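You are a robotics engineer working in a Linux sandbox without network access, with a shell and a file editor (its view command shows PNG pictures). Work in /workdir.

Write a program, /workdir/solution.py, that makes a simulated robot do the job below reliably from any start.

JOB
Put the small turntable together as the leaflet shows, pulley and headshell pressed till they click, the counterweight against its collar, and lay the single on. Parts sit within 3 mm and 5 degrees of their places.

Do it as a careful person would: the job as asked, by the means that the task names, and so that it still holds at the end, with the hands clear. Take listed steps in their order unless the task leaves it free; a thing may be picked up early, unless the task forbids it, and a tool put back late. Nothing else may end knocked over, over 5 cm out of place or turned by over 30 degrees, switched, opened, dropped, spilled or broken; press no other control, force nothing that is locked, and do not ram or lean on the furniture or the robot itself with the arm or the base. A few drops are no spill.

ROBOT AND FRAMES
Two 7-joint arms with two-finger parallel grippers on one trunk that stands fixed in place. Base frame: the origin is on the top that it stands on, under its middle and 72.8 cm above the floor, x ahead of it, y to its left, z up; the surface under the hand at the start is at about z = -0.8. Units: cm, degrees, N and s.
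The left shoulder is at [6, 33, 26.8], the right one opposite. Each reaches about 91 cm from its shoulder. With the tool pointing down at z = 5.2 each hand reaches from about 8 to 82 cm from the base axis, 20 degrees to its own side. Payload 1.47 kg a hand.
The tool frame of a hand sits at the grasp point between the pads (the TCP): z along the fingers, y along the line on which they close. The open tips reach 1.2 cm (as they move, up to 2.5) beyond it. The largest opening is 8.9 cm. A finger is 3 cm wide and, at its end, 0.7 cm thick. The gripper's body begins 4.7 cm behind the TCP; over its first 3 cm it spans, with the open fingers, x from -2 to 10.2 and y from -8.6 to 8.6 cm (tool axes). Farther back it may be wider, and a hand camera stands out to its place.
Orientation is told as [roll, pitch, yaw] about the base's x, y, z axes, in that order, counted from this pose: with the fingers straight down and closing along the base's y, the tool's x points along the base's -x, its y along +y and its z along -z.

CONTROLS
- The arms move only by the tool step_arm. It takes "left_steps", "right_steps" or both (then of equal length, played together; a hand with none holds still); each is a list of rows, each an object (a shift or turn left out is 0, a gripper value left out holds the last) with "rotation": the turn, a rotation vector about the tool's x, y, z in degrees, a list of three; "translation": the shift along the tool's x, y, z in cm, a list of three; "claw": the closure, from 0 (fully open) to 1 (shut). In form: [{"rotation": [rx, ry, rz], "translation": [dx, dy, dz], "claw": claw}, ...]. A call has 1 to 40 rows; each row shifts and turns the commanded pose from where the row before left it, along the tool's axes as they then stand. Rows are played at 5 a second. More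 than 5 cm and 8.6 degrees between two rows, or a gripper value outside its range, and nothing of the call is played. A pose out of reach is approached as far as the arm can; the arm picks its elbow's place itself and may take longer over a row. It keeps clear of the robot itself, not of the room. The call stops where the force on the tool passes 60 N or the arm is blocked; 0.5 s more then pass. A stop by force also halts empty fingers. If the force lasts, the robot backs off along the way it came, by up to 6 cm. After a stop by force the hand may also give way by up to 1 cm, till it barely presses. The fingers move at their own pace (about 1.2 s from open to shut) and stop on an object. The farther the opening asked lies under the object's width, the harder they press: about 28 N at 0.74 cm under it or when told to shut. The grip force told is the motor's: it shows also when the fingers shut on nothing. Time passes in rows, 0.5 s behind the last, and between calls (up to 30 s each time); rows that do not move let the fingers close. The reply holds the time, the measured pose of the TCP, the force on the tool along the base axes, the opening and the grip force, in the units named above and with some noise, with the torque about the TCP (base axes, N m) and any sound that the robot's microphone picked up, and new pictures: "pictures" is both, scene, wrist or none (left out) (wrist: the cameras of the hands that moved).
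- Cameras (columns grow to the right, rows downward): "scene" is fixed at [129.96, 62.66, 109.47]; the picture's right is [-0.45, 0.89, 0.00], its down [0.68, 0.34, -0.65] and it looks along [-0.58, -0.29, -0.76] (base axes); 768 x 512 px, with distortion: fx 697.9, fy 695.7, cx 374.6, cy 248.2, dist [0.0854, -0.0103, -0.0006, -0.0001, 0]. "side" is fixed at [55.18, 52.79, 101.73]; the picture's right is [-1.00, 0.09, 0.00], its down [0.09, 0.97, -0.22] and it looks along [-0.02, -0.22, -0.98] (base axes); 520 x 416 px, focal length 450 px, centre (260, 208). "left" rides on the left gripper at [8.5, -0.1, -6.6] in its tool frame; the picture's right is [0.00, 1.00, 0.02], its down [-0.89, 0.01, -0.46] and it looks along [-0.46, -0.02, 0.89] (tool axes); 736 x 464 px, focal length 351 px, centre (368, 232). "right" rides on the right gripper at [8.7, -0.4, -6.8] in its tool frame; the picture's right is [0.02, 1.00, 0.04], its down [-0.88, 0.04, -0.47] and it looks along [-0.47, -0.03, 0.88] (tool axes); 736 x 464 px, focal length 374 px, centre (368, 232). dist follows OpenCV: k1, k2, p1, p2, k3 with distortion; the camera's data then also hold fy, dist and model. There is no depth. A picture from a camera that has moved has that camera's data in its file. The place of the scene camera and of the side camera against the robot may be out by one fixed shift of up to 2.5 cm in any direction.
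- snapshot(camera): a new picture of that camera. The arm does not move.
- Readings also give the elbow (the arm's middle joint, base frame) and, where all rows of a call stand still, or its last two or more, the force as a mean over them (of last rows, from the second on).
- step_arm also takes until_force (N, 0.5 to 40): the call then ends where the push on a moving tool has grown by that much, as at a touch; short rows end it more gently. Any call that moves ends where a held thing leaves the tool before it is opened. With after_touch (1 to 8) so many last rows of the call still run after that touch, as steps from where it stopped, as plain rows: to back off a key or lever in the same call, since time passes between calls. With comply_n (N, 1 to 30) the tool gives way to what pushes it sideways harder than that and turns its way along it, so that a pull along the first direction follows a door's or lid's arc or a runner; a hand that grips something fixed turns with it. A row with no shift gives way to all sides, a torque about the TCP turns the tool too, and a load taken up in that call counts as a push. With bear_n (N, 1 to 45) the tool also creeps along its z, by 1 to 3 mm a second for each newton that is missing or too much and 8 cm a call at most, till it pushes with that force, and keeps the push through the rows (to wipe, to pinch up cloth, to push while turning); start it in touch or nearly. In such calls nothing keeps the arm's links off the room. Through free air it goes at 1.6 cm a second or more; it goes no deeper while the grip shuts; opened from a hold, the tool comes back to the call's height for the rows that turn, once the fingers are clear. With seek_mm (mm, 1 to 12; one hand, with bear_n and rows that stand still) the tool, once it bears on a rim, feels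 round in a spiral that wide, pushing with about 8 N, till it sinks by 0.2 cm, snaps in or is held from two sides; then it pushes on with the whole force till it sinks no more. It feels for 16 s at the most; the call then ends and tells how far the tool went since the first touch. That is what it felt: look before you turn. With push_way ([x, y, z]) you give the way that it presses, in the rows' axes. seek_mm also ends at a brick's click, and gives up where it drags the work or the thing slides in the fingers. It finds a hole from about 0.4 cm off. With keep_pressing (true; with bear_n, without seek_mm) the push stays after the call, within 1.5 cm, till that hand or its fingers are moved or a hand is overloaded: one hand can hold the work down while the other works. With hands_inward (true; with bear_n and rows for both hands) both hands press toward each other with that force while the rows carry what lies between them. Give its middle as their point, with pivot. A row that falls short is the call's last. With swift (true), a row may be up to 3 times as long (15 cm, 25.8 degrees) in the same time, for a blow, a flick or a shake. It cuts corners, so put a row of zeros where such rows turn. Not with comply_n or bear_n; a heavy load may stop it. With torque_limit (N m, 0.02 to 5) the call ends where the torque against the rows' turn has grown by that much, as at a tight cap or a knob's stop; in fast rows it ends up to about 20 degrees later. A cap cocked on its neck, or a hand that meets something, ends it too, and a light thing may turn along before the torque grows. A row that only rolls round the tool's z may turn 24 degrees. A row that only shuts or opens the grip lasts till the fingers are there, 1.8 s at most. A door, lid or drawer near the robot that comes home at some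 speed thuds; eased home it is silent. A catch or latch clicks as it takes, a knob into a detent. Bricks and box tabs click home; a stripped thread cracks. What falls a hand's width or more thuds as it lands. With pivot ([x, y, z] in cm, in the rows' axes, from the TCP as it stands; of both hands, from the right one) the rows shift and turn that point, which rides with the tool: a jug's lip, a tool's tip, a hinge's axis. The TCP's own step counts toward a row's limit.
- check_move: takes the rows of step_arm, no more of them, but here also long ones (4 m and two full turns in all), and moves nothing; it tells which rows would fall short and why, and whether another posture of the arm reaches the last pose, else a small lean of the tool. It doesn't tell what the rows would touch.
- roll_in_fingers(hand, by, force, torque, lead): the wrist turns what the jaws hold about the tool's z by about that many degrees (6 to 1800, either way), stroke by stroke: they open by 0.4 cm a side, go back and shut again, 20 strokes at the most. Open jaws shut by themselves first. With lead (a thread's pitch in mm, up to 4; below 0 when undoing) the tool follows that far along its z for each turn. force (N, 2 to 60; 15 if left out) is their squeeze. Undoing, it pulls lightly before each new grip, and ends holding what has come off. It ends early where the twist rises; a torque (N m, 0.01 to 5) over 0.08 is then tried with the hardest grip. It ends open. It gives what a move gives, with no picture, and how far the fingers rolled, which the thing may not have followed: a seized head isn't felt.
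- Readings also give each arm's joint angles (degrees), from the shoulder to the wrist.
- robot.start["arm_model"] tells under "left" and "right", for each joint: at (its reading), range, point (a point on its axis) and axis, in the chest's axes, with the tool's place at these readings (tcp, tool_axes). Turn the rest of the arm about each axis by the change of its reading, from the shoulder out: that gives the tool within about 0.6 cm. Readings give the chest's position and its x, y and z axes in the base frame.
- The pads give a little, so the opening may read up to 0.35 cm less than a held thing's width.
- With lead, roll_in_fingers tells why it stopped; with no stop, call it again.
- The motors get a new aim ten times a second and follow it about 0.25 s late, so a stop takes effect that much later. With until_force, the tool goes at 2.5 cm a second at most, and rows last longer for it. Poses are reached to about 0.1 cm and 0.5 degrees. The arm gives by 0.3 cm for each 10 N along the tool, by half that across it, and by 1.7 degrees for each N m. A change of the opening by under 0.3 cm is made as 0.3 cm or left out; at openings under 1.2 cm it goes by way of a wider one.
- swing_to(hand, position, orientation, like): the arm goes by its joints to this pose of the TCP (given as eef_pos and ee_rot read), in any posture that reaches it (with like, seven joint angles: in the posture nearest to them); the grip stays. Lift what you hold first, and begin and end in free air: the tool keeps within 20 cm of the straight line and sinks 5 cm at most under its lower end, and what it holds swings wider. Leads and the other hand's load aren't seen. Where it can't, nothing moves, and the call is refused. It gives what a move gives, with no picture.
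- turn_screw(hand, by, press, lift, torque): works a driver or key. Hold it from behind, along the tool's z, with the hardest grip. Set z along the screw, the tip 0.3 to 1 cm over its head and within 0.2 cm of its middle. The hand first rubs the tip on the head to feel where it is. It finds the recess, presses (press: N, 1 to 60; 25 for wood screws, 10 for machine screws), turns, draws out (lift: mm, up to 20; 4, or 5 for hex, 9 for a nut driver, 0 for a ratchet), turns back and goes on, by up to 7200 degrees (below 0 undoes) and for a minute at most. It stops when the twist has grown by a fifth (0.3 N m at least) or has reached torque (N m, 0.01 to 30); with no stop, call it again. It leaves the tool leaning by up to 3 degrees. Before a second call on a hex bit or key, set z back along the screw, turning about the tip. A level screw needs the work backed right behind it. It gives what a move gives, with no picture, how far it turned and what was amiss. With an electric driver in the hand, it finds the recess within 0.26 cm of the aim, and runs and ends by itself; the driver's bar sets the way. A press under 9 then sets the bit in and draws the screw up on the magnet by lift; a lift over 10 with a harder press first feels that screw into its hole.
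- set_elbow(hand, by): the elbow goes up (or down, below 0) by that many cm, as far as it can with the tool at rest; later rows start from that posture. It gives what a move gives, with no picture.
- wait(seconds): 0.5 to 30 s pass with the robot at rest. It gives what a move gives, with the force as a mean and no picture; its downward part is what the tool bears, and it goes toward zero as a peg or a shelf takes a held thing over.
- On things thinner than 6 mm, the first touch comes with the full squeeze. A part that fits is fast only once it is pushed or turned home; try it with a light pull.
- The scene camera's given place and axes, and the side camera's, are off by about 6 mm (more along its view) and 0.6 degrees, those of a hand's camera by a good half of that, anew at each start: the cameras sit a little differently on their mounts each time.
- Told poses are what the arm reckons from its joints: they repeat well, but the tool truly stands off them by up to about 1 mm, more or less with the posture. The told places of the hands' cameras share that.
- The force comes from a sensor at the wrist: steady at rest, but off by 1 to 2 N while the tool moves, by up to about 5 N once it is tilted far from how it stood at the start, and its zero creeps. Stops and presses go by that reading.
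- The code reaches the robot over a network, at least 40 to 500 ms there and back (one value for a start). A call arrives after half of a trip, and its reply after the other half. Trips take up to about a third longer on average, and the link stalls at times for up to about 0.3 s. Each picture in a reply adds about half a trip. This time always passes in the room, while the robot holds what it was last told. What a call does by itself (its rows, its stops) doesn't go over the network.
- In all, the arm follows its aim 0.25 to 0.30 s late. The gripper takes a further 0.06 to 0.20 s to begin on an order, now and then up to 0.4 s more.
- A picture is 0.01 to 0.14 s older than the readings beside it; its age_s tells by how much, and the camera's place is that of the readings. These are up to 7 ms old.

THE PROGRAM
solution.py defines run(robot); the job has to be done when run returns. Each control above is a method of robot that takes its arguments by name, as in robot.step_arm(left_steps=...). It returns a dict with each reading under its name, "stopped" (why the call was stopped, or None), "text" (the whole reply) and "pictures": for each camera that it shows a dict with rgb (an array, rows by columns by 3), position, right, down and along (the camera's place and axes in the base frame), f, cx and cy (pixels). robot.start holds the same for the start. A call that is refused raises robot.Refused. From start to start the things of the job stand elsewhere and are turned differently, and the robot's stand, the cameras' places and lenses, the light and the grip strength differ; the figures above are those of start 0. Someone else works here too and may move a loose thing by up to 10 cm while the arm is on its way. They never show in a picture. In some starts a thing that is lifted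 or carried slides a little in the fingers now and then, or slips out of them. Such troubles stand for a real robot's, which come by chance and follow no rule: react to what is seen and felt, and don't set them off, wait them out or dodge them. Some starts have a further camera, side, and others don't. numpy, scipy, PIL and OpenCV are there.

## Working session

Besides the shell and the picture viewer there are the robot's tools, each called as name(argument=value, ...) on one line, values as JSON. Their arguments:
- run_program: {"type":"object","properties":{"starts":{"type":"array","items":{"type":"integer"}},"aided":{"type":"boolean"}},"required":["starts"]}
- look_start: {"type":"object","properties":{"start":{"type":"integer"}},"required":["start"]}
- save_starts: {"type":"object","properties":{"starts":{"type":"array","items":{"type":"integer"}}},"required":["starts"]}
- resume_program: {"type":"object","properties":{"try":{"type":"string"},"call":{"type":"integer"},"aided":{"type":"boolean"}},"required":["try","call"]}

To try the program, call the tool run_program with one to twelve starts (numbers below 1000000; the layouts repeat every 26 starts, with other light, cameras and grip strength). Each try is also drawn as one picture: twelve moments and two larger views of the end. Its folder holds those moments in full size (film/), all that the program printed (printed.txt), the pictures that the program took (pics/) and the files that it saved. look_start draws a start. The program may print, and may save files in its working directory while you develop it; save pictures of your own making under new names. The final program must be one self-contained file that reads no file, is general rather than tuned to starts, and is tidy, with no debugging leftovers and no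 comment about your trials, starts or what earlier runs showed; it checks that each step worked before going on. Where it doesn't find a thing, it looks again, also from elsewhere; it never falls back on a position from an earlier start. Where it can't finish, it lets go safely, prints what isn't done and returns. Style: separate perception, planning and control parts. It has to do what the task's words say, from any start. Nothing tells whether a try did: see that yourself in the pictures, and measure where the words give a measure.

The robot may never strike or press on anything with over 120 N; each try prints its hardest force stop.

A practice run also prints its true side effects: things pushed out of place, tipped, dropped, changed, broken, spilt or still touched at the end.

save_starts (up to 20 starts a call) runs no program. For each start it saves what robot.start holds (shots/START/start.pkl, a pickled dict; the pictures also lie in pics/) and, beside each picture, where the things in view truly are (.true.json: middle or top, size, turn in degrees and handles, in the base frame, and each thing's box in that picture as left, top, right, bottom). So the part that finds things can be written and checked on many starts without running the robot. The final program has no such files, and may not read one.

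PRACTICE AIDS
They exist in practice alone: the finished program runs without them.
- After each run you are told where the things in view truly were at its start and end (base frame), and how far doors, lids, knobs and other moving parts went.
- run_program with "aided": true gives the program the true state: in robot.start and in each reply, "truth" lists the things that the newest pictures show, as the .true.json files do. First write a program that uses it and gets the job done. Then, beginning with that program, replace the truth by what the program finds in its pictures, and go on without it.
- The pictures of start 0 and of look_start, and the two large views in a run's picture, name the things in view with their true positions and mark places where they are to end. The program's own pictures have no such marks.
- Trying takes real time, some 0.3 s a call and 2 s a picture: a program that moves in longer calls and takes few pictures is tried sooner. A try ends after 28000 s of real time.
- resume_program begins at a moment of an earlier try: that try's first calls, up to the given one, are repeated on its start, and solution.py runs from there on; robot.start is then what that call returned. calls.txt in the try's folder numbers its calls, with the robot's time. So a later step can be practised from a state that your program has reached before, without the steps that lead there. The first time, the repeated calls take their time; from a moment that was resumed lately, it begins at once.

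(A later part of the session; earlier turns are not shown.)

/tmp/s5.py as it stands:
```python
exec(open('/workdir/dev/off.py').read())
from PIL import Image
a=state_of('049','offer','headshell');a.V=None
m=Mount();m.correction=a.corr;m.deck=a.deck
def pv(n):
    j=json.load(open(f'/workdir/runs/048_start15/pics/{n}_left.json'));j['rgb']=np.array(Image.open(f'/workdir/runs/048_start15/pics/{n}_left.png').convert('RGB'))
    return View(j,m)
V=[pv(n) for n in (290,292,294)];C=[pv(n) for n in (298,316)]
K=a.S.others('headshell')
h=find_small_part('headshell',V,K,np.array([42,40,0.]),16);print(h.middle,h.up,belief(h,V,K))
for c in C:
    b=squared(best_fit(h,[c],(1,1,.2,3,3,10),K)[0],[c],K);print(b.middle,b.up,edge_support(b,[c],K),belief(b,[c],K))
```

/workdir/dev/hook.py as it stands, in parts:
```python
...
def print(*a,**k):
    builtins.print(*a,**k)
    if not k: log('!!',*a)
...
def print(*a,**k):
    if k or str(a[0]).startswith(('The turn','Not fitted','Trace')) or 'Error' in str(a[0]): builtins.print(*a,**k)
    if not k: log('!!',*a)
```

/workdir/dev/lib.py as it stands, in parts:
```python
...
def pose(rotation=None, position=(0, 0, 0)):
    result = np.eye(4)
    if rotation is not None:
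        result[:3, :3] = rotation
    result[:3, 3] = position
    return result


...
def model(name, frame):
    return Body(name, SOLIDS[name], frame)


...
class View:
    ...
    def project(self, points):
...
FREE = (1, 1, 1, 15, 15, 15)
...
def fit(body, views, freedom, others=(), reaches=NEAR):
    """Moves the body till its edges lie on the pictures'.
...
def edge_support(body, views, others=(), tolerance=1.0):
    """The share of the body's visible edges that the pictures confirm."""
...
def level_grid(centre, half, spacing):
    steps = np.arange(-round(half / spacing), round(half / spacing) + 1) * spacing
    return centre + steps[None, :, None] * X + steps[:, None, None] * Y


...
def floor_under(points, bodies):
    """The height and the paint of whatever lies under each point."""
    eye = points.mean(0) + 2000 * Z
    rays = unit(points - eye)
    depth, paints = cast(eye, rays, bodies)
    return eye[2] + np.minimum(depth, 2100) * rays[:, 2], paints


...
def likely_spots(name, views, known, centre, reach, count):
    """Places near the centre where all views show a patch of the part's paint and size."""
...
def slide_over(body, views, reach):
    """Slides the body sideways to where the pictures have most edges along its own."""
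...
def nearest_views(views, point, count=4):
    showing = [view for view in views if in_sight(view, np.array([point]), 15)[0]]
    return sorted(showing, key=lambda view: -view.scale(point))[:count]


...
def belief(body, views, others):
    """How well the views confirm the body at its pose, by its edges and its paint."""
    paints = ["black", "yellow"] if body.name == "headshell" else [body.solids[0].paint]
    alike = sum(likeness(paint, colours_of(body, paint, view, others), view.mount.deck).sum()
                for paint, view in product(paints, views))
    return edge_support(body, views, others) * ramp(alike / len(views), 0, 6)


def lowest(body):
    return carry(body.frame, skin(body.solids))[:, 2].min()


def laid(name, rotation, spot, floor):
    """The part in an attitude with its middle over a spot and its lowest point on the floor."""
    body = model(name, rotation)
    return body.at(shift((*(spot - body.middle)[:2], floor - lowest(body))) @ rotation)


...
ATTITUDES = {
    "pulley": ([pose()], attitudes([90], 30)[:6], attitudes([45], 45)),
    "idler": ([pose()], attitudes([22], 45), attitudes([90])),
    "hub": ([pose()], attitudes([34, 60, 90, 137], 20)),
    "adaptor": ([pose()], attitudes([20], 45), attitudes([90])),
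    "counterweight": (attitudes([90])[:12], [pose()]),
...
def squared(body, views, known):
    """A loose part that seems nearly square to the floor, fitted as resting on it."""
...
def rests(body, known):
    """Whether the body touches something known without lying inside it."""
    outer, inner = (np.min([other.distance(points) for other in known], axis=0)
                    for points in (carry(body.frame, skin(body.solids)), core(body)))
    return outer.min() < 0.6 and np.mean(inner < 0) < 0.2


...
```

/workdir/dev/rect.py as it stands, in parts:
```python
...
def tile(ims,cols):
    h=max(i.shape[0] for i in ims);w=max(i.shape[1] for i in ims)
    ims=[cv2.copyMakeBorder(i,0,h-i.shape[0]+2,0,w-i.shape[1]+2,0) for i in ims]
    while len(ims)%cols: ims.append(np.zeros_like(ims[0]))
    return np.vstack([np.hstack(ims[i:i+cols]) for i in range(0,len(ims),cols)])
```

```bash
cd /workdir && sed -n 200,420p src/80_job.py; cat src/20_vision.py
```

```text
    def watch_assembly(self):
        """A view from the lookout, lined up with the assembly as the left hand knows it."""
        view, assembly = self.bench.watch(), self.scene.assembly()
        need(edge_support(assembly, [view], self.bench.loose(), 3) > 0.3,
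             "the plinth is not where it was")
        calibrate_by_edges([view], [assembly], np.zeros(6), NEAR, self.bench.loose())
        return view

    def track_seat(self, views):
        """Fits the assembly, and the part's carrier within its play, to close views."""
        self.bench.track_assembly(views)
        if self.fitting.carrier != "plinth":
            self.track_carrier(views, (0.1, 0.1, 0.1, 1, 1, 2))

    def track_carrier(self, views, play):
        name = self.fitting.carrier
        carrier, support = best_fit(self.scene[name], views, play, self.scene.others())
        need(support > 0.2, f"the {name} is not in its seat")
        self.scene.put(carrier)

    def offer(self):
        """Brings the part before its seat and lines the two up."""
        arm, bench, fitting, scene = self.arm, self.bench, self.fitting, self.scene
        self.earlier_clicks = bench.clicks
        self.plan_spin()
        if fitting.is_disc:
            view = self.watch_assembly()
            if in_sight(view, core(scene[fitting.carrier])).all():
                self.track_carrier([view], (0.1, 0.1, 0, 0, 0, 0))
            for gap in (fitting.travel + 3.5, fitting.travel + 0.8):
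                bench.travel(self.goal(gap))
                self.measure_load(self.watch_assembly(), self.DISC_SLIDING)
        else:
            views = [self.look_closely(self.goal(0), model(self.name, fitting.seated(scene).frame))]
            self.measure_load(views[0], self.PINCH_SLIDING)
            bench.track_assembly(views)
            bench.travel(self.goal(fitting.travel + 1))
            views.append(arm.look())
            self.measure_load(views[1], self.PINCH_SLIDING)
            self.track_seat(views)
        self.line_up()

    def line_up(self, offset=ORIGIN):
        self.arm.settle(shift(offset) @ self.goal(self.fitting.travel + 0.3),
                        self.fitting.direction(self.scene))

    def to_go(self):
        return (self.goal(0)[:3, 3] - self.arm.tool[:3, 3]) @ self.fitting.direction(self.scene)

    def advance(self):
        """Moves the part along its way till it touches or should be home."""
        way = self.fitting.direction(self.scene)
        self.arm.feel(shift((self.to_go() + 0.15) * way) @ self.arm.aim, force=4, pace=0.1)

    def disc_hangs(self):
        """Whether the lookout sees the disc higher than it should be by now."""
        disc, _ = wide_fit(self.arm.load(), [self.watch_assembly()], self.DISC_SLIDING,
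                           self.scene.others())
        return (disc.position - (self.goal(0) @ self.arm.held.frame)[:3, 3])[2] > 0.4

    def lower_disc(self):
        """Lowers a disc over its pin, combing for it where need be. Tells whether it is on."""
        for trial in range(4):
            if trial or self.fitting.snug:
                self.arm.comb(0.85)
            self.advance()
            if not self.disc_hangs():
                return True
            self.arm.move(self.goal(self.fitting.travel + 0.8), pace=0.4)
            self.measure_load(self.watch_assembly(), self.DISC_SLIDING)
            self.line_up()
        return False

    def lower_part(self):
        """Lowers a small part, feeling for its seat where it catches. Tells whether it is on."""
        self.advance()
        for _ in range(2):
            if self.to_go() > 0.45:
                self.arm.seek(-Z)
                self.advance()
        if self.fitting.shortfall(self.scene, self.arm.load())[1] > self.NEAR_ENOUGH:
            self.bench.track_assembly([self.arm.look()])
        return self.engaged(self.arm.load())

    def reckoned_rise(self):
        """How much higher than it looks the seat is for a part freshly taken off the board."""
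        height = (self.goal(self.fitting.travel) @ self.as_it_lay - self.scene["board"].frame)[2, 3]
        rise = self.fitting.height - height
        return rise if abs(rise) < 0.45 and not self.goes_in_grip else 0

    def thread_part(self):
        """Slides a part onto the loose tone arm, trying again beside where it butts."""
        side, rise = np.cross(self.fitting.direction(self.scene), Z), self.reckoned_rise()
        for across, up in ((0, 0), (1, 0), (-1, 0), (0, -1), (0, 1),
                           (0, -2), (0, 2), (2, 0), (-2, 0)):
            self.line_up(0.11 * (across * side + up * Z) + rise * Z)
            self.advance()
            if self.engaged(self.arm.load()):
                return True
        return False

    def push_home(self):
        """Puts the part into its seat. What goes on sideways is pressed home in the grip."""
        arm, fitting, way = self.arm, self.fitting, self.fitting.direction(self.scene)
        arm.tare()
        slide_on = (self.lower_disc if fitting.is_disc else
                    self.lower_part if fitting.goes_down else self.thread_part)
        if self.engaged(arm.load()):
            self.advance()
        elif not slide_on():
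            arm.move(self.goal(fitting.travel + 1), pace=0.5)
            raise Setback("it did not go on")
        if not fitting.goes_down and not self.clicked:
            arm.press(way, 4, self.to_go() + 0.3)
            stiff = not self.clicked if fitting.button else self.to_go() > 0.2
            if stiff and (self.pusher() is arm or not fitting.button):
                with suppress(Setback), self.bench.plinth_held(arm, way):
                    arm.press(way, 25, max(self.to_go(), 0) + 0.6)
        arm.ease()

    def let_go(self):
        """Opens, draws back and looks where the part is."""
        self.scene.put(self.fitting.seated(self.scene))
        self.release()
        self.examine([self.watch_assembly() if self.fitting.is_disc else self.arm.look()])

    def examine(self, views):
        """Fits the part, which should be in its seat, to the views."""
        if not self.fitting.goes_down:
            self.track_seat(views)
        seated = self.fitting.seated(self.scene)
        part, support = wide_fit(seated, views, self.SETTLING, self.scene.others())
        self.scene.put(part)
        need(support > LIKELY, "it is not to be seen in its seat")

    def pusher(self):
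        """The arm on whose side the push begins: it does not cross the one that steadies."""
        return self.bench.lookout if self.fitting.direction(self.scene)[1] > 0.5 else self.arm

    def press_on(self):
        """Presses on the part with shut fingers till it clicks."""
        arm, bench, fitting = self.pusher(), self.bench, self.fitting
        way = fitting.direction(self.scene)
        bench.recall(bench.partner(arm))
        goal = plan_pressing(arm.chain, bench.obstacles(self.name, arm=arm), arm.aim, self.scene,
                             fitting)
        before = shift(-2 * way) @ need(goal, "there is no way to press it")
        arm.open_to(0)
        bench.travel(before, arm)
        arm.tare()
        arm.feel(shift(0.2 * way) @ goal, force=4, pace=0.2)
        try:
            if not self.clicked:
                with bench.plinth_held(arm, way) if fitting.needs_steadying else nullcontext():
                    arm.press(way, 52 if fitting.goes_down else 30, 0.6)
        finally:
            arm.move(arm.tool, before, pace=0.7)
        bench.recall(bench.lookout)


class Job:
    """Fits the parts in the leaflet's order and goes over the whole at the end."""

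    ATTEMPTS, ROUNDS = 9, 2
    IN_VIEW_AT_THE_END = ("tone arm", "counterweight", "headshell", "single")

    def __init__(self, bench):
        self.bench, self.scene = bench, bench.scene
        self.steps = [Step(bench, fitting) for fitting in FITTINGS]

    def persist(self, task, attempt, attempts=ATTEMPTS):
        """Repeats an attempt till it succeeds. Tells whether it did."""
        for number in range(attempts):
            try:
                attempt(number)
                return True
            except (Setback, self.bench.robot.Refused) as setback:
                print(f"{task}: {setback}")
        return False

    def open_steps(self):
        return [step for step in self.steps if step.name not in self.scene.assembled]

    def inspect(self, variation):
        """Looks at the turntable from three sides and reopens steps that came undone."""
        views = self.bench.look_around(carry(self.scene["plinth"].frame, (3, 0, 8)), variation)
        self.bench.track_assembly(views)
        for step in self.steps:
            if (step.name in self.IN_VIEW_AT_THE_END and step.name in self.scene.assembled
                    and not step.still_sits(views)):
                print(f"{step.name}: it has come out of its seat")
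                self.scene.assembled.remove(step.name)

    def assemble(self):
        for _ in range(self.ROUNDS):
            for step in self.open_steps():
                if not self.persist(step.name, step.attempt):
                    self.persist("letting go", step.give_up, 3)
                    break
            left_over = self.open_steps()
            self.persist("the last look", self.inspect, 3)
            if self.open_steps() == left_over:
                return


def run(robot):
    job = Job(Workbench(robot))
    if job.persist("finding the work", job.bench.find_work):
        job.assemble()
    missing = [step.name for step in job.open_steps()]
    print(f"Not fitted: {', '.join(missing)}." if missing else "The turntable is put together.")
# ======================================================================================
# Perception: pictures, and fitting the models' edges to them
# ======================================================================================


class Mount:
    """What is learnt of a camera: the error of its told place, and the hues it gives the deck."""

    def __init__(self):
        self.correction, self.deck = np.eye(4), None


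class View:
    """One picture with its camera, and the fingers that stand in it."""

    def __init__(self, picture, mount, fingers=()):
        self.rgb = np.ascontiguousarray(picture["rgb"][..., :3], np.uint8)
        self.smooth = cv2.GaussianBlur(self.rgb.astype(np.float32), (0, 0), 0.7)
        axes = np.column_stack([picture[key] for key in ("right", "down", "along")])
        self.told = pose(Rotation.from_matrix(axes).as_matrix(), picture["position"])
        self.focal = np.array([picture["f"], picture.get("fy", picture["f"])])
        self.centre = np.array([picture["cx"], picture["cy"]]) - 0.5
        self.distortion = picture.get("dist")
        self.size = np.array(self.rgb.shape[1::-1])
        self.mount, self.fingers = mount, list(fingers)
        self.maps = None

    @property
    def frame(self):
        return self.told @ self.mount.correction

    @property
    def eye(self):
        return self.frame[:3, 3]

    def project(self, points):
        local = carry(inverse(self.frame), points)
        flat = np.clip(local[..., :2] / np.maximum(local[..., 2:], 1e-3), -3, 3)
        if self.distortion is not None:
            k1, k2, p1, p2, k3 = self.distortion
            x, y = flat[..., :1], flat[..., 1:]
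            r2 = np.minimum(x * x + y * y, 1.5)
            flat = flat * (1 + r2 * (k1 + r2 * (k2 + r2 * k3)) + 2 * (p1 * y + p2 * x))
            flat = flat + r2 * np.array([p2, p1])
        return flat * self.focal + self.centre

    def rays(self, pixels):
        """The directions in which a hand's camera sees pixels."""
        flat = (pixels - self.centre) / self.focal
        return unit(flat @ self.frame[:3, :2].T + self.frame[:3, 2])

    def shows(self, pixels, border=3):
        return np.all((pixels >= border) & (pixels <= self.size - 1 - border), axis=-1)

    def scale(self, point):
        """Pixels per cm at a point."""
        return self.focal[0] / np.linalg.norm(point - self.eye)


def sample(image, pixels):
    """The image's values at a two-dimensional array of pixel positions."""
    return cv2.remap(image, pixels.astype(np.float32), None, cv2.INTER_LINEAR,
                     borderMode=cv2.BORDER_REPLICATE)


def cast(eye, rays, bodies):
    """For unit rays from the eye: the distance to the first solid met, and its paint."""
    depth, paint = np.full(len(rays), np.inf), np.full(len(rays), "", "U8")
    axis = unit(rays.sum(0))
    spread = np.arccos(np.clip((rays @ axis).min(initial=1), -1, 1))
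    for body in bodies:
        for solid in body.solids:
            frame = body.frame @ solid.frame
            offset = frame[:3, 3] - eye
            away = np.sqrt(offset @ offset)
            if away > solid.reach:
                if offset @ axis < away * np.cos(min(spread + np.arcsin(solid.reach / away), 3)):
                    continue
            hit = solid.entry(-offset @ frame[:3, :3], rays @ frame[:3, :3])
            nearer = hit < depth
            depth[nearer], paint[nearer] = hit[nearer], solid.paint
    return depth, paint


def visible_edges(body, eye, others=()):
    """The body's edge points that can show from the eye, with normals and weights."""
    pieces, others = [], apart_from(body, others)
    for solid in body.solids:
        if solid.traced:
            frame = body.frame @ solid.frame
            points, normals, weights = solid.outline(carry(inverse(frame), eye))
            pieces.append((carry(frame, points), normals @ frame[:3, :3].T, weights,
                           np.full(len(points), solid.paint, "U8"),
                           np.full((len(points), 1), 0.02 + 0.45 * solid.bevel)))
    points, normals, weights, paints, nudges = map(np.concatenate, zip(*pieces))
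    away = np.linalg.norm(points - eye, axis=1)
    rays = unit(points + nudges * normals - eye)
    depth, behind = cast(eye, rays, [body, *others])
    keep = (depth > away - 0.12) & ~((paints == "black") & (behind == "black"))
    for side in (-0.12, 0.12) if others else ():
        keep &= cast(eye, unit(points + side * normals - eye), others)[0] > away - 0.5
    return points[keep], normals[keep], weights[keep]


@dataclass
class EdgeMatch:
    """Model edge points of one view and how far off (px) the picture's edges lie."""

    points: np.ndarray
    slopes: np.ndarray
    weights: np.ndarray
    offsets: np.ndarray
    clarity: np.ndarray


def match_edges(view, edges, reach):
    """Looks along each edge point's normal, within reach (px), for the picture's edge."""
    points, normals, weights = edges
    inside = view.shows(view.project(points))
    points, normals, weights = points[inside], normals[inside], weights[inside]
    if len(points) < 4:
        return None
    pixels = view.project(points)
    jacobian = np.stack([view.project(points + 0.01 * axis) - pixels for axis in (X, Y, Z)], 2)
    along = unit(np.einsum("nij,nj->ni", jacobian, np.cross(normals, points - view.eye)))
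    across = along[:, ::-1] * (1, -1)
    steps = np.arange(-reach - 1.5, reach + 1.51, 0.5)
    line = pixels[:, None] + steps[:, None] * across[:, None]
    left, middle, right = (sample(view.smooth, line + s * along[:, None]) for s in (-1, 0, 1))
    profile = (left + middle + right) / 3
    strength = np.linalg.norm(profile[:, 2:] - profile[:, :-2], axis=2)
    sideways = np.linalg.norm(right - left, axis=2)[:, 2:-2] / 2
    before, here, after = strength[:, :-2], strength[:, 1:-1], strength[:, 2:]
    clear = np.maximum(here - 1.5 * sideways - 2.0, 0)
    clear = clear / (clear + 6) * ((here >= before) & (here > after))
    rows = np.arange(len(points))
    best = rows, np.argmax(clear * np.exp(-0.7 * (steps[2:-2] / reach) ** 2), axis=1)
    bend = np.minimum(before[best] - 2 * here[best] + after[best], -1e-6)
    offsets = steps[2:-2][best[1]] + np.clip(0.25 * (before[best] - after[best]) / bend, -0.3, 0.3)
    slopes = np.einsum("ni,nij->nj", across, jacobian) / 0.01
    return EdgeMatch(points, slopes, weights, offsets, clear[best])


def twist_rows(match, frame):
    """How the edge offsets answer to a shift (cm) and turn (degrees) in a frame's axes."""
    moments = np.radians(np.cross(match.points - frame[:3, 3], match.slopes))
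    return np.c_[match.slopes @ frame[:3, :3], moments @ frame[:3, :3]]


def twisted(twist):
    return pose(rotation_of(twist[3:]), twist[:3])


def robust_step(rows, offsets, weights, freedom, so_far, tolerance):
    """The least-squares step that discounts outliers; freedom is each unknown's spread."""
    stiffness = 1 / np.maximum(freedom, 1e-4) ** 2
    step = np.zeros(rows.shape[1])
    for width in (3, 2, 1, 1):
        trust = weights / (1 + ((offsets - rows @ step) / (width * tolerance)) ** 2) ** 2
        weighted = rows.T * (trust / (4 * tolerance ** 2))
        step = np.linalg.solve(weighted @ rows + np.diag(stiffness),
                               weighted @ offsets - stiffness * so_far)
    return step


FREE = (1, 1, 1, 15, 15, 15)
LEVEL = (1, 1, 1, 0, 0, 15)
RESTING = (1, 1, 0.03, 0, 0, 15)
SLIDING = (1.5, 1.5, 0, 0, 0, 7)
SURE, LIKELY = 0.6, 0.42
NEAR, FAR = (5, 3, 2, 1.5), (20, 14, 9, 5, 3, 2, 1.5)


def nudged(body, twist):
    return body.at(body.pivot @ twisted(twist) @ inverse(body.pivot) @ body.frame)


def fit(body, views, freedom, others=(), reaches=NEAR):
    """Moves the body till its edges lie on the pictures'.

    Freedom tells how far it may shift along and turn about the axes of its pivot.
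    """
    first, twist = body, np.zeros(6)
    for reach in reaches:
        matches = [match_edges(view, visible_edges(body, view.eye, [*others, *view.fingers]), reach)
                   for view in views]
        matches = [match for match in matches if match]
        if not matches:
            break
        moved = first.pivot @ shift(twist[:3])
        twist += robust_step(np.concatenate([twist_rows(m, moved) for m in matches]),
                             np.concatenate([m.offsets for m in matches]),
                             np.concatenate([m.weights * m.clarity for m in matches]),
                             np.array(freedom, float), twist, reach / 3)
        body = nudged(first, twist)
    if body.is_round:
        return body.at(pose((aligning(first.up, body.up) @ first.frame)[:3, :3], body.position))
    return body


def edge_support(body, views, others=(), tolerance=1.0):
    """The share of the body's visible edges that the pictures confirm."""
    found = total = 0.0
    for view in views:
        match = match_edges(view, visible_edges(body, view.eye, [*others, *view.fingers]), 2)
        if match:
            close = np.exp(-0.5 * (match.offsets / tolerance) ** 2)
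            found += match.weights @ (np.minimum(match.clarity / 0.4, 1) * close)
            total += match.weights.sum()
    return found / (total + 3)


def best_fit(body, views, freedom, others):
    """The better of a fit that looks near and one that looks far, and its support."""
    near, far = (fit(body, views, freedom, others, reaches) for reaches in (NEAR, FAR))
    near_support, far_support = (edge_support(b, views, others) for b in (near, far))
    return (far, far_support) if far_support > near_support + 0.03 else (near, near_support)


def wide_fit(body, views, freedom, others):
    """Like best_fit; where that finds little, it also sets out from poses round about."""
    best = best_fit(body, views, freedom, others)
    for amount, twist in product((-1.5, 1.5, -3, 3), np.diag(freedom)):
        if best[1] < SURE and (twist > (0.2, 0.2, 0.2, 1.5, 1.5, 1.5)).any():
            trial = best_fit(nudged(body, amount * twist), views, freedom, others)
            best = trial if trial[1] > best[1] + 0.05 else best
    return best


def calibrate_by_texture(views):
    """Corrects the views' shared mount so that the rays to matched spots meet."""
    sift, matcher = cv2.SIFT_create(1500, contrastThreshold=0.02), cv2.BFMatcher()
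    spots = [sift.detectAndCompute(cv2.cvtColor(v.rgb, cv2.COLOR_RGB2GRAY), None) for v in views]
    pairs = np.array([(i, j, *spots[i][0][best.queryIdx].pt, *spots[j][0][best.trainIdx].pt)
                      for i, j in combinations(range(len(views)), 2)
                      if min(len(spots[i][0]), len(spots[j][0])) > 1
                      for best, second in matcher.knnMatch(spots[i][1], spots[j][1], k=2)
                      if best.distance < 0.7 * second.distance]).reshape(-1, 6)
    told = np.array([view.told for view in views])

    def misses(twist, pairs):
        frames, ends = told @ twisted(twist), []
        for index, pixels in ((pairs[:, 0], pairs[:, 2:4]), (pairs[:, 1], pairs[:, 4:])):
            frame = frames[index.astype(int)]
            local = np.c_[(pixels - 0.25 - views[0].centre) / views[0].focal, np.ones(len(pairs))]
            ends.append((frame[:, :3, 3], np.einsum("nij,nj->ni", frame[:, :3, :3], unit(local))))
        (eye_a, a), (eye_b, b) = ends
        base = eye_b - eye_a
        lever = np.sqrt((np.cross(a, base) ** 2 + np.cross(b, base) ** 2).sum(1) + 1e-9)
        return np.r_[views[0].focal[0] * (np.cross(a, b) * base).sum(1) / lever, twist]

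    moved = np.linalg.norm(pairs[:, 2:4] - pairs[:, 4:], axis=1) > 3
    pairs = pairs[moved & (np.abs(misses(np.zeros(6), pairs)[:-6]) < 15)]
    twist = np.zeros(6)
    for loss, width in (("soft_l1", 1.0), ("cauchy", 0.5)):
        twist = least_squares(misses, twist, args=(pairs,), loss=loss, f_scale=width).x
    views[0].mount.correction = twisted(twist)


def calibrate_by_edges(views, bodies, freedom, reaches=(3, 2, 1.5, 1.5), others=()):
    """Fits the views' shared mount and the bodies together; returns the moved bodies."""
    mount, bodies = views[0].mount, list(bodies)
    spreads = np.r_[np.ones(6), np.tile(freedom, len(bodies))]
    total = np.zeros(len(spreads))
    for reach in reaches:
        rows, offsets, weights = [], [], []
        for view, (index, body) in product(views, enumerate(bodies, 1)):
            around = [b for b in bodies if b is not body] + [*others, *view.fingers]
            match = match_edges(view, visible_edges(body, view.eye, around), reach)
            if match:
                block = np.zeros((len(match.points), len(spreads)))
                block[:, :6] = -twist_rows(match, view.frame)
                block[:, 6 * index:6 * index + 6] = twist_rows(match, shift(body.middle))
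                rows.append(block)
                offsets.append(match.offsets)
                weights.append(match.weights * match.clarity)
        if not rows:
            break
        step = robust_step(*map(np.concatenate, (rows, offsets, weights)), spreads, total,
                           reach / 3)
        total += step
        mount.correction = mount.correction @ twisted(step[:6])
        bodies = [nudged(body, twist) for body, twist in zip(bodies, step[6:].reshape(-1, 6))]
    return bodies
```

```bash
cd /workdir && cat runs/048_start15/printed.txt; sed -n 240,330p runs/048_start15/calls.txt | cut -c1-170; ls runs/048_start15/pics | tail -60 | tr '\n' ' '; cat dev/viz.py | head -40; cat dev/rect.py
```

```text
headshell: it slipped out of the fingers
headshell: it is not where it was
headshell: it is not where it was
headshell: it is not where it was
headshell: it is not where it was
headshell: it is not where it was
headshell: it is not where it was
headshell: it is not where it was
headshell: it is not where it was
Not fitted: headshell, adaptor, single.
240 451.9 s step_arm
241 456.3 s step_arm
242 457.8 s swing_to
243 459.9 s step_arm
244 461.3 s swing_to
245 464.3 s step_arm
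246 465.8 s swing_to
247 467.1 s step_arm
248 469.8 s wait
249 469.9 s snapshot
250 472.9 s step_arm
251 475.1 s step_arm
252 475.2 s snapshot
253 477.4 s step_arm
254 477.6 s snapshot
255 481.1 s step_arm
256 481.2 s snapshot
257 499.1 s step_arm
258 504.3 s step_arm
259 504.5 s snapshot
260 507.4 s wait
261 507.6 s snapshot
262 513.6 s step_arm
263 515.3 s step_arm
264 515.5 s snapshot
265 517.8 s step_arm
266 519.2 s swing_to
267 521.2 s step_arm
268 522.5 s swing_to
269 522.6 s snapshot
270 525.0 s step_arm
271 526.4 s swing_to
272 527.8 s step_arm
273 527.9 s snapshot
274 536.3 s step_arm
275 540.3 s step_arm
276 540.5 s snapshot
277 541.7 s step_arm
278 543.3 s step_arm
279 543.5 s snapshot
280 546.8 s step_arm
281 549.5 s wait
282 549.7 s snapshot
283 552.1 s step_arm
284 553.6 s step_arm
285 553.8 s snapshot
286 556.5 s step_arm
287 556.7 s snapshot
288 559.6 s step_arm
289 559.8 s snapshot
290 566.7 s step_arm
291 570.5 s step_arm
292 570.8 s snapshot
293 573.7 s wait
294 573.9 s snapshot
295 576.8 s step_arm
296 578.3 s step_arm
297 578.5 s snapshot
298 580.9 s step_arm
299 581.1 s snapshot
300 584.6 s step_arm
301 584.8 s snapshot
302 592.4 s step_arm
303 594.6 s step_arm
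304 596.1 s swing_to
305 597.6 s step_arm
306 599.1 s swing_to
307 599.3 s snapshot
308 602.2 s wait
309 602.4 s snapshot
310 605.7 s step_arm
311 607.1 s swing_to
312 608.8 s step_arm
313 609.0 s snapshot
314 611.9 s step_arm
315 612.1 s snapshot
316 614.6 s step_arm
317 616.0 s swing_to
318 616.2 s snapshot
319 623.7 s step_arm
320 626.7 s step_arm
321 626.9 s snapshot
322 629.8 s wait
323 630.0 s snapshot
324 636.3 s step_arm
325 637.9 s step_arm
326 638.1 s snapshot
327 640.8 s step_arm
328 642.3 s swing_to
329 643.2 s step_arm
330 643.4 s snapshot
338_left.json 338_left.png 340_left.json 340_left.png 342_left.json 342_left.png 349_left.json 349_left.png 351_right.json 351_right.png 355_left.json 355_left.png 357_left.json 357_left.png 360_left.json 360_left.png 364_left.json 364_left.png 366_right.json 366_right.png 369_left.json 369_left.png 373_left.json 373_left.png 375_left.json 375_left.png 379_left.json 379_left.png 382_left.json 382_left.png 385_right.json 385_right.png 388_left.json 388_left.png 391_left.json 391_left.png 393_left.json 393_left.png 397_left.json 397_left.png 401_left.json 401_left.png 404_right.json 404_right.png 407_left.json 407_left.png 411_left.json 411_left.png 415_left.json 415_left.png 418_left.json 418_left.png 421_left.json 421_left.png 427_left.json 427_left.png 431_left.json 431_left.png 433_left.json 433_left.png from lib import *
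from rect import tile,rect
import pickle
np.set_printoptions(precision=3,suppress=True,linewidth=200)
def overlay(view,bodies,others=(),centre=None,half=None,out=360,gamma=.8,label=None):
    E=[visible_edges(b,view.eye,[*[o for o in bodies if o is not b],*others,*view.fingers]) for b in bodies]
    P=np.concatenate([e[0] for e in E]);W=np.concatenate([e[2] for e in E]);uv=view.project(P)
    if centre is None:
        s=1.;o=np.zeros(2);size=tuple(int(v) for v in view.size)
    else:
        c=view.project(np.array(centre,float));h=half*view.scale(np.array(centre));s=out/2/h;o=c-h;size=(out,out)
    im=cv2.warpAffine(np.ascontiguousarray(view.rgb[...,::-1]),np.array([[s,0,-s*o[0]],[0,s,-s*o[1]]]),size,flags=cv2.INTER_CUBIC)
    im=(255*(im/255.)**gamma).astype(np.uint8)
    for p,w in zip((uv-o)*s,W):
        if abs(p).max()<5000: cv2.circle(im,(int(p[0]*8),int(p[1]*8)),7,(0,255,0) if w>.5 else (255,128,0),-1,cv2.LINE_AA,3)
    if label: cv2.putText(im,str(label),(3,14),0,.45,(0,255,255),1)
    return im
def fit_dims(make,x0,items,names=None,reaches=(4,3,2,1.5,1.5),sig=.15):
    """items: list of [frame, views, freedom, others]; joint fit of dimensions and poses"""
    x=np.array(x0,float);n=len(x);sp=np.r_[np.ones(n)*sig,np.concatenate([it[2] for it in items])];tot=np.zeros(len(sp))
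    for reach in reaches:
        S=make(*x);Sd=[make(*(x+1e-3*np.eye(n)[k])) for k in range(n)];R=[];O=[];W=[]
        for i,(fr,views,_,others) in enumerate(items):
            for si,s in enumerate(S):
                if not s.traced: continue
                b=Body('x',(s,),fr);rest=Body('r',tuple(t for t in S if t is not s),fr)
                for v in views:
                    e=visible_edges(b,v.eye,[*others,*v.fingers])
                    if len(e[0])==0: continue
                    d,pt=cast(v.eye,unit(e[0]+.02*e[1]-v.eye),[rest]);k=(d>np.linalg.norm(e[0]-v.eye,axis=1)-.12)&~((pt=='black')&(s.paint=='black'))
                    m=match_edges(v,[a[k] for a in e],reach)
                    if not m: continue
                    B=np.zeros((len(m.points),len(sp)));B[:,n+6*i:n+6*i+6]=twist_rows(m,shift(fr[:3,3]))
                    loc=carry(inverse(fr@s.frame),m.points)/s.half
                    for k in range(n):
                        t=Sd[k][si];B[:,k]=((carry(fr@t.frame,loc*t.half)-m.points)*m.slopes).sum(1)/1e-3
                    R.append(B);O.append(m.offsets);W.append(m.weights*m.clarity)
        st=robust_step(*map(np.concatenate,(R,O,W)),sp,tot,reach/3);tot+=st;x+=st[:n]
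        for i,it in enumerate(items): it[0]=shift(it[0][:3,3])@twisted(st[n+6*i:n+6*i+6])@shift(-it[0][:3,3])@it[0]
    print({k:round(float(v),3) for k,v in zip(make.__code__.co_varnames,x)},'med',np.median(np.abs(np.concatenate(O))[np.concatenate(W)>.2]).round(2))
import numpy as np,cv2,pickle
def proj(pic,P):
    d=P-pic['position'];z=d@pic['along']
    return np.stack([pic['cx']+pic['f']*(d@pic['right'])/z-0.5,pic['cy']+pic['f']*(d@pic['down'])/z-0.5],-1)
def rect(pic,o,u,v,ur,vr,sc=50,g=1.,gamma=1.):
    us=np.arange(ur[0],ur[1],1/sc);vs=np.arange(vr[1],vr[0],-1/sc)
    P=np.array(o)+us[None,:,None]*np.array(u)+vs[:,None,None]*np.array(v)
    uv=(pic.project(P) if hasattr(pic,'project') else proj(pic,P)).astype(np.float32)
    rgb=pic.rgb if hasattr(pic,'project') else pic['rgb']
    im=cv2.remap(np.ascontiguousarray(rgb[...,::-1]),uv[...,0],uv[...,1],cv2.INTER_CUBIC)
    im=(255*(im/255.)**gamma).astype(np.uint8)
    ov=im.copy()
    for a in np.arange(np.ceil(ur[0]/g)*g,ur[1],g):
        x=int(round((a-ur[0])*sc));cv2.line(ov,(x,0),(x,len(vs)),(255,255,0),1);
    for a in np.arange(np.ceil(vr[0]/g)*g,vr[1],g):
        y=int(round((vr[1]-a)*sc));cv2.line(ov,(0,y),(len(us),y),(255,255,0),1)
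    im=cv2.addWeighted(im,.7,ov,.3,0)
    for a in np.arange(np.ceil(ur[0]),ur[1],1): cv2.putText(im,'%d'%a,(int((a-ur[0])*sc)+2,12),0,.4,(0,255,0),1)
    for a in np.arange(np.ceil(vr[0]),vr[1],1): cv2.putText(im,'%d'%a,(1,int((vr[1]-a)*sc)-2),0,.4,(0,255,0),1)
    return im
def tile(ims,cols):
    h=max(i.shape[0] for i in ims);w=max(i.shape[1] for i in ims)
    ims=[cv2.copyMakeBorder(i,0,h-i.shape[0]+2,0,w-i.shape[1]+2,0) for i in ims]
    while len(ims)%cols: ims.append(np.zeros_like(ims[0]))
    return np.vstack([np.hstack(ims[i:i+cols]) for i in range(0,len(ims),cols)])
```

```bash
cd /workdir && cat dev/mkres.py dev/resume.py dev/only.py dev/hook.py; cat dev/dbg.py | head -80; ls runs/048_start15/pics | grep png | tr '\n' ' '; wc -l runs/048_start15/calls.txt
```

```text
import sys,pickle,glob,numpy as np
run,tag,name=sys.argv[1:4];nth=int(sys.argv[4]) if len(sys.argv)>4 else 0
ST=pickle.load(open(glob.glob(f'/workdir/runs/{run}*/log.pkl')[0],'rb'))[1]
st=[s for s in ST if s[1].startswith(tag) and s[2]==name][nth]
def L(x):
    if isinstance(x,np.ndarray): return x.tolist()
    if isinstance(x,(list,tuple)): return [L(y) for y in x]
    return x
am=pickle.load(open('/workdir/shots/0/start.pkl','rb'))['arm_model']
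open('/workdir/dev/state.py','w').write('ST=%r\nAM=%r\n'%(L(st),am));print('call',st[0])
def resumed(robot):
    robot.start={**robot.wait(seconds=0.5),'arm_model':AM,'pictures':{h:robot.snapshot(camera=h)['pictures'][h] for h in('left','right')}}
    b=Workbench(robot);A=np.array
    b.scene.put(*[model(n,A(f)) for n,f in ST[3] if n!='table']);b.scene.assembled=ST[4]
    if ST[5]: b.arm.held,b.arm.held_width=model(ST[5][0],A(ST[5][1])),b.arm.opening
    b.arm.aim=A(ST[6]);b.arm.mount.correction=A(ST[8]);b.arm.mount.deck=A(ST[9]);b.lookout.mount.correction=A(ST[10])
    b.arm.post=plan_viewpoint(b.arm.chain,b.arm.camera,b.obstacles(wary=True),carry(b.scene['board'].frame,(-27,9,0)),31,70,0)
    b.scene.last_seen.update(globals().get('LAST',{}))
    return b
def run(robot):
    j=Job(resumed(robot))
    for s in j.steps: s.earlier_clicks=-1 if s.name in j.scene.assembled else 0
    j.assemble()
def _only(j):
    for s in j.open_steps()[:globals().get('NSTEPS',1)]: j.persist(s.name,s.attempt,5)
Job.assemble=_only
# ---- dev hooks: log what the program decides
import traceback,resource
SPY=None;STATES=[]
def centre_of(b):
    c={'hub':1.1*Z,'tone arm':(4,0,1.5),'headshell':(2.1,.7,-.17),'plinth':4.9*Z}.get(b.name)
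    return b.middle if c is None else carry(b.frame,c)
def vs(b):
    t=[v for k,v in SPY.truth.items() if NAMES.get(k)==b.name]
    s='%s %s tilt %.1f yaw %.1f'%(b.name,centre_of(b),angle_between(b.up,Z),heading(b.frame[:3,0]))
    return s+(' ERR %s (tilt %s yaw %s)'%(centre_of(b)-t[0]['centre'],t[0].get('tilt'),t[0].get('yaw')) if t else '')
def hook(owner,name,after=None,before=None):
    f=globals()[name] if owner is None else getattr(owner,name)
    def g(*a,**k):
        if before: log(before(*a,**k))
        t=time.time();r=f(*a,**k)
        if after: log(name+':',after(r,*a,**k),'(%.0fs)'%(time.time()-t) if time.time()-t>3 and owner is None else '')
        return r
    if owner is None: globals()[name]=g
    else: setattr(owner,name,g)
def keep(s,tag):
    STATES.append((SPY.n,tag,s.name,[(b.name,b.frame) for b in s.scene.others()],list(s.scene.assembled),s.arm.held and (s.arm.held.name,s.arm.held.frame),s.arm.aim,s.arm.tool,s.arm.mount.correction,s.arm.mount.deck,s.bench.lookout.mount.correction,s.bench.lookout.tool))
    return '-- %s %s @%d'%(tag,s.name,SPY.n)
hook(Step,'attempt',before=lambda s,n:'==== '+keep(s,'attempt %d'%n)+' rss %d'%(resource.getrusage(0).ru_maxrss/1024))
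for m in ('take','turn_over','offer','push_home','let_go','put_back','press_on'): hook(Step,m,before=lambda s,*a,m=m:keep(s,m))
hook(Step,'track_part',lambda r,*a:vs(r))
hook(Step,'measure_load',lambda r,s,*a:'%s | held %s %s'%(vs(s.arm.load()),s.arm.held.middle,s.arm.held.up),lambda s,*a:keep(s,'measure')+' held %s'%s.arm.held.middle)
hook(Step,'reckoned_rise',lambda r,*a:'%.2f'%r)
hook(Step,'to_go',lambda r,*a:'%.2f'%r)
hook(Step,'sits',lambda r,s:'%s %s'%(r,np.round(s.fitting.shortfall(s.scene,s.scene[s.name]),2) if s.name in s.scene else ''))
_bf,_wf=best_fit,wide_fit
hook(None,'best_fit',lambda r,*a:'%.2f %s'%(r[1],vs(r[0])))
def wide_fit(*a):
    global best_fit
    h,best_fit=best_fit,_bf
    try: return _wf(*a)
    finally: best_fit=h
hook(None,'wide_fit',lambda r,*a:'%.2f %s'%(r[1],vs(r[0])))
hook(Job,'inspect',before=lambda j,v:'==== '+keep(j.steps[-1],'inspect'))
import builtins
def print(*a,**k):
    builtins.print(*a,**k)
    if not k: log('!!',*a)
hook(None,'find_plinth',lambda r,*a:r and vs(r))
hook(None,'find_small_part',lambda r,n,*a:n+' '+str(r and vs(r)))
hook(None,'find_disc',lambda r,n,*a:n+' '+str(r and vs(r)))
hook(None,'plan_picking',lambda r,c,o,s,f:r and 'grasp %d side %.0f cost %.1f'%(f.grasps.index(r[1]) if r[1] in f.grasps else -1,heading((r[0].frame@r[1].tool)[:3,0]),grasp_cost(c,o,*r)))
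_run=run
def run(robot):
    global SPY
    SPY=Spy(robot)
    try: _run(SPY)
    except Exception: log(traceback.format_exc());print(traceback.format_exc()[-500:])
    finally: dump_views(STATES)
def print(*a,**k):
    if k or str(a[0]).startswith(('The turn','Not fitted','Trace')) or 'Error' in str(a[0]): builtins.print(*a,**k)
    if not k: log('!!',*a)
# ---- dev helpers
import pickle, time
np.set_printoptions(precision=2,suppress=True,linewidth=200)
NAMES={'turntable plinth':'plinth','idler wheel':'idler','platter hub':'hub','teal platter':'platter','tone arm':'tone arm','counterweight':'counterweight','centre adaptor':'adaptor','vinyl single':'single','motor pulley':'pulley','headshell':'headshell','red work board':'board'}
def from_truth(things):
    B={}
    for t in things:
        n=NAMES.get(t['name'])
        if not n: continue
        c=np.array(t['centre']);y=t['yaw']
        B[n]=model(n,shift(c)@{'plinth':turn(Z,y)@shift(-4.9*Z),'idler':shift(-.5*Z),'hub':shift(-1.1*Z),'platter':shift(-.5*Z),'tone arm':turn(Z,y-90)@shift((-4,0,-1.5)),'counterweight':turn(Z,y)@turn(X,90),
          'adaptor':shift(-.7*Z),'single':shift(-.09*Z),'pulley':shift(-.7*Z),'headshell':turn(Z,y-90)@shift((-2.1,-.7,.17)),'board':turn(Z,y+180)@shift(-2.37*Z)}[n])
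    return B
LOGF=None
def log(*a):
    global LOGF
    if LOGF is None: LOGF=open('log.txt','w')
    print(*a,file=LOGF,flush=True)
class Spy:
    def __init__(s,r): s._r=r;s.start=r.start;s.Refused=r.Refused;s.n=0;s.truth={t['name']:t for t in r.start.get('truth') or []};s.last=None
    def __getattr__(s,k):
        f=getattr(s._r,k)
        def g(**kw):
            s.n+=1;o=f(**kw);s.last=o
            for t in o.get('truth') or []:
                p=s.truth.get(t['name']);s.truth[t['name']]=t
                if p and 'centre' in t and (np.linalg.norm(np.subtract(p['centre'],t['centre']))>.25): log('  ~',NAMES.get(t['name'],t['name']),p['centre'],'->',t['centre'],t.get('yaw'),t.get('tilt'))
            if 'left_eef_pos' in o:
                h='right' if 'right_steps' in kw or kw.get('hand')=='right' else 'left'
                ex=[l for l in o['text'].split('\n') if not l.startswith(('left_','right_','chest','clock','right joints allow','left joints allow','truth'))]
                opts={a:b for a,b in kw.items() if a not in('left_steps','right_steps','hand','position','orientation','like','push_way')}
                log(f"  #{s.n} {o['clock']} {h[0]} {k[:5]} {len(kw.get(h+'_steps',[]))} {opts or ''} p{o[h+'_eef_pos']} r{o[h+'_ee_rot']} F{o[h+'_contact_force']} w{o[h+'_width']} q{[round(x) for x in o[h+'_joint angles']]}".replace(', ',','),' | '.join(ex))
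            else: log(f"  #{s.n} snap {kw.get('camera')} v{len(VIEWLOG)}")
            return o
        return g
VIEWLOG=[]
_vi=View.__init__
def _vinit(s,picture,mount,fingers=()):
    _vi(s,picture,mount,fingers);s.index=len(VIEWLOG);VIEWLOG.append(({**picture,'rgb':cv2.imencode('.png',np.ascontiguousarray(picture['rgb']))[1]},mount,list(fingers)))
View.__init__=_vinit
def dump_views(extra=None):
    pickle.dump(([(p,m.correction,[(f.name,f.frame,round(2*abs(f.solids[0].frame[1,3])-.65,1),len(f.solids)) for f in fs]) for p,m,fs in VIEWLOG],extra),open('log.pkl','wb'))
000_left.png 000_right.png 000_scene.png 000_side.png 001_scene.png 002_left.png 003_side.png 009_left.png 011_left.png 013_left.png 016_left.png 021_left.png 023_left.png 025_left.png 028_left.png 031_right.png 039_left.png 043_left.png 053_left.png 056_left.png 067_left.png 071_left.png 074_left.png 085_left.png 088_left.png 099_left.png 103_left.png 106_left.png 114_left.png 117_left.png 130_left.png 136_left.png 139_left.png 146_right.png 149_right.png 151_right.png 160_right.png 164_right.png 174_left.png 177_left.png 185_left.png 187_left.png 195_left.png 201_left.png 205_left.png 214_left.png 216_left.png 264_left.png 267_left.png 270_left.png 287_right.png 290_left.png 292_left.png 294_left.png 298_left.png 300_right.png 303_left.png 308_left.png 313_left.png 316_left.png 319_left.png 322_right.png 325_left.png 328_left.png 330_left.png 333_left.png 335_right.png 338_left.png 340_left.png 342_left.png 349_left.png 351_right.png 355_left.png 357_left.png 360_left.png 364_left.png 366_right.png 369_left.png 373_left.png 375_left.png 379_left.png 382_left.png 385_right.png 388_left.png 391_left.png 393_left.png 397_left.png 401_left.png 404_right.png 407_left.png 411_left.png 415_left.png 418_left.png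 421_left.png 427_left.png 431_left.png 433_left.png 387 runs/048_start15/calls.txt
```

```bash
cd /workdir && cat > /tmp/s6.py <<'E'
exec(open('/tmp/s5.py').read().split('h=find_small')[0])
print(a.deck)
sp=likely_spots('headshell',V,K,np.array([42,40,0.]),16,10);print(np.array(sp))
ims=[]
for v in V+C:
    p=v.project(np.array([43,42.7,-.2])).astype(int);print(p)
    im=cv2.copyMakeBorder(v.rgb[...,::-1],100,100,100,100,0)[p[1]+20:p[1]+180,p[0]+20:p[0]+180]
    ims.append(cv2.resize(im,None,fx=2.5,fy=2.5,interpolation=cv2.INTER_CUBIC))
cv2.imwrite('/tmp/a.png',tile(ims,3))
E
python3 /tmp/s6.py
```

```text
[0.05 0.07 2.68]
[[42.6  23.8   5.74]
 [31.8  44.8   0.56]
 [29.4  44.2   0.56]
 [34.2  44.8   0.56]
 [43.8  44.8   0.56]
 [49.2  24.4   9.77]
 [27.   44.2   0.56]
 [58.2  26.2   5.82]
 [30.   47.8   0.56]
 [37.8  44.8   0.56]]
[324 211]
[311 204]
[326 136]
[359 129]
[359 108]
```

View /tmp/a.png

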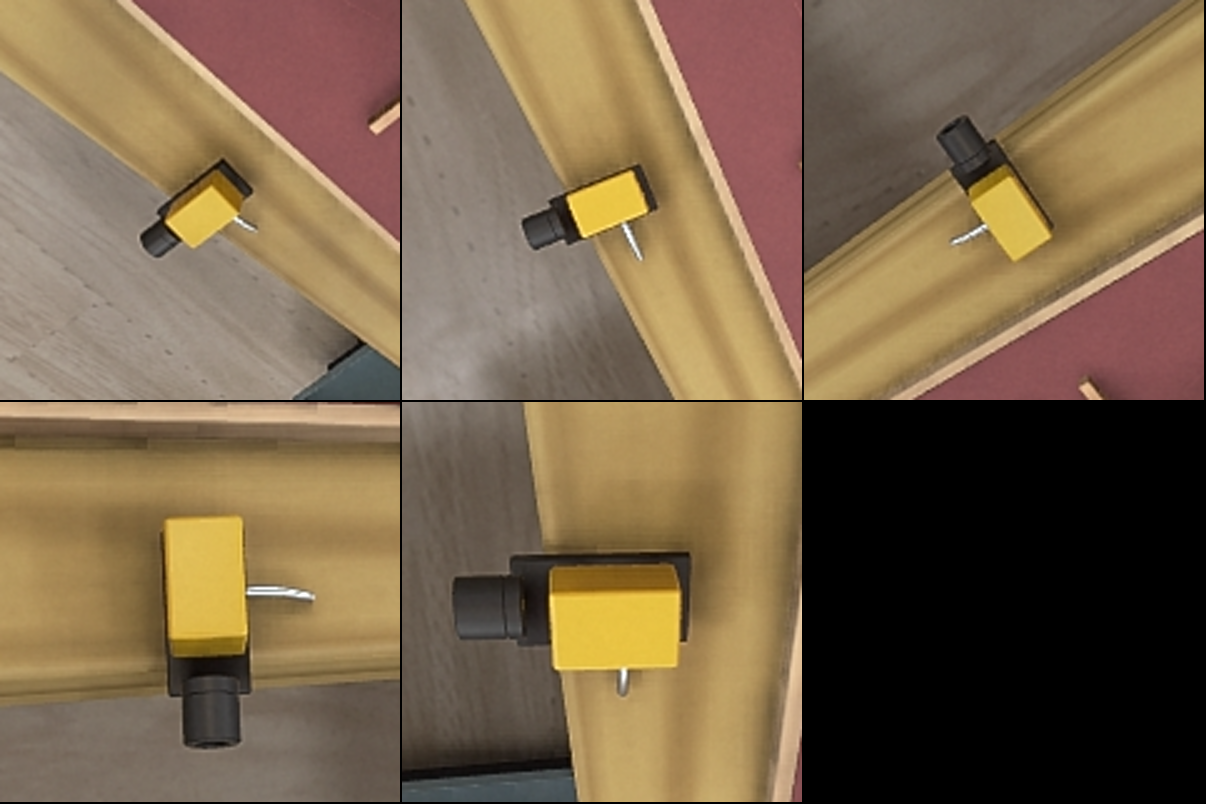

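```bash
cd /workdir && cat > /tmp/s6.py <<'E'
exec(open('/tmp/s5.py').read().split('h=find_small')[0])
import lib
for spot in (np.array([43.8,44.8,.56]),np.array([43,42.7,.5])):
  near=nearest_views(V,spot)
  floors,_=floor_under(level_grid(spot,1.5,.75).reshape(-1,3),K);print(np.unique(floors.round(1),return_counts=True))
  for tier in (0,1):
    G=[laid('headshell',at,spot,np.median(floors)) for at in ATTITUDES['headshell'][tier]]
    slid=sorted((slide_over(g,near,1.8) for g in G),key=lambda p:-p[0])
    for sc,g in slid[:3]:
        f=fit(g,near,FREE,K,(4,3,3,2,1.5));s=squared(f,near,K)
        print(tier,'%.2f'%sc,f.middle,f.up,'%.2f'%edge_support(f,near,K),'| sq',s.middle,s.up,'%.2f %.2f'%(edge_support(s,near,K),belief(s,near,K)),rests(s,K),lowest(f))
print(a.S['board'].frame, model('headshell',pose()).extent)
E
python3 /tmp/s6.py
```

```text
(array([-0.9]), array([25]))
0 0.45 [42.97 44.    0.47] [0.03 0.02 1.  ] 0.36 | sq [42.93 44.    0.56] [-0. -0.  1.] 0.36 0.36 True -1.0262270309474828
0 0.42 [42.89 42.72 -0.04] [ 0.29 -0.05  0.95] 0.53 | sq [42.89 42.72 -0.04] [ 0.29 -0.05  0.95] 0.53 0.30 True -1.6716678886228582
0 0.42 [42.25 42.91  0.86] [-0.01 -0.03  1.  ] 0.39 | sq [42.25 42.93  0.87] [ 0. -0.  1.] 0.38 0.21 True -0.608860630399598
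1 0.59 [42.9  42.75 -0.44] [-0.18  0.   -0.98] 0.83 | sq [42.98 42.71 -0.23] [-0.  0. -1.] 0.61 0.61 True -0.7852053663187749
1 0.42 [42.37 42.85  0.17] [-0.97  0.19  0.16] 0.41 | sq [42.33 42.86  0.15] [-0.98  0.18  0.  ] 0.39 0.39 True -0.892188423872075
1 0.40 [42.12 43.08 -0.65] [-0.16 -0.15 -0.97] 0.29 | sq [42.12 43.08 -0.65] [-0.16 -0.15 -0.97] 0.29 0.29 True -1.1098792806946778
(array([-0.9]), array([25]))
0 0.52 [43.11 42.7   0.4 ] [0.27 0.14 0.95] 0.59 | sq [43.11 42.7   0.4 ] [0.27 0.14 0.95] 0.59 0.21 True -1.29721566867783
0 0.46 [43.14 42.27  0.55] [0.18 0.07 0.98] 0.44 | sq [43.14 42.27  0.55] [0.18 0.07 0.98] 0.44 0.27 True -1.1012938695881211
0 0.44 [43.02 43.98  0.53] [ 0.12 -0.02  0.99] 0.42 | sq [42.92 43.97  0.56] [ 0. -0.  1.] 0.36 0.36 True -1.0236089004670894
1 0.80 [42.9  42.75 -0.44] [-0.18  0.   -0.98] 0.83 | sq [42.98 42.71 -0.23] [-0.  0. -1.] 0.61 0.61 True -0.7860340439670052
1 0.47 [42.34 42.82 -0.01] [-0.97  0.19  0.14] 0.42 | sq [42.34 42.82  0.01] [-0.98  0.19  0.  ] 0.37 0.37 True -0.969426562411962
1 0.47 [42.9  42.75 -0.44] [-0.18  0.01 -0.98] 0.83 | sq [42.98 42.71 -0.23] [-0.  0. -1.] 0.61 0.61 True -0.7836880311582841
[[ 1.   -0.03  0.   51.67]
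 [ 0.03  1.    0.   24.18]
 [-0.   -0.    1.    0.01]
 [ 0.    0.    0.    1.  ]] 1.58
```

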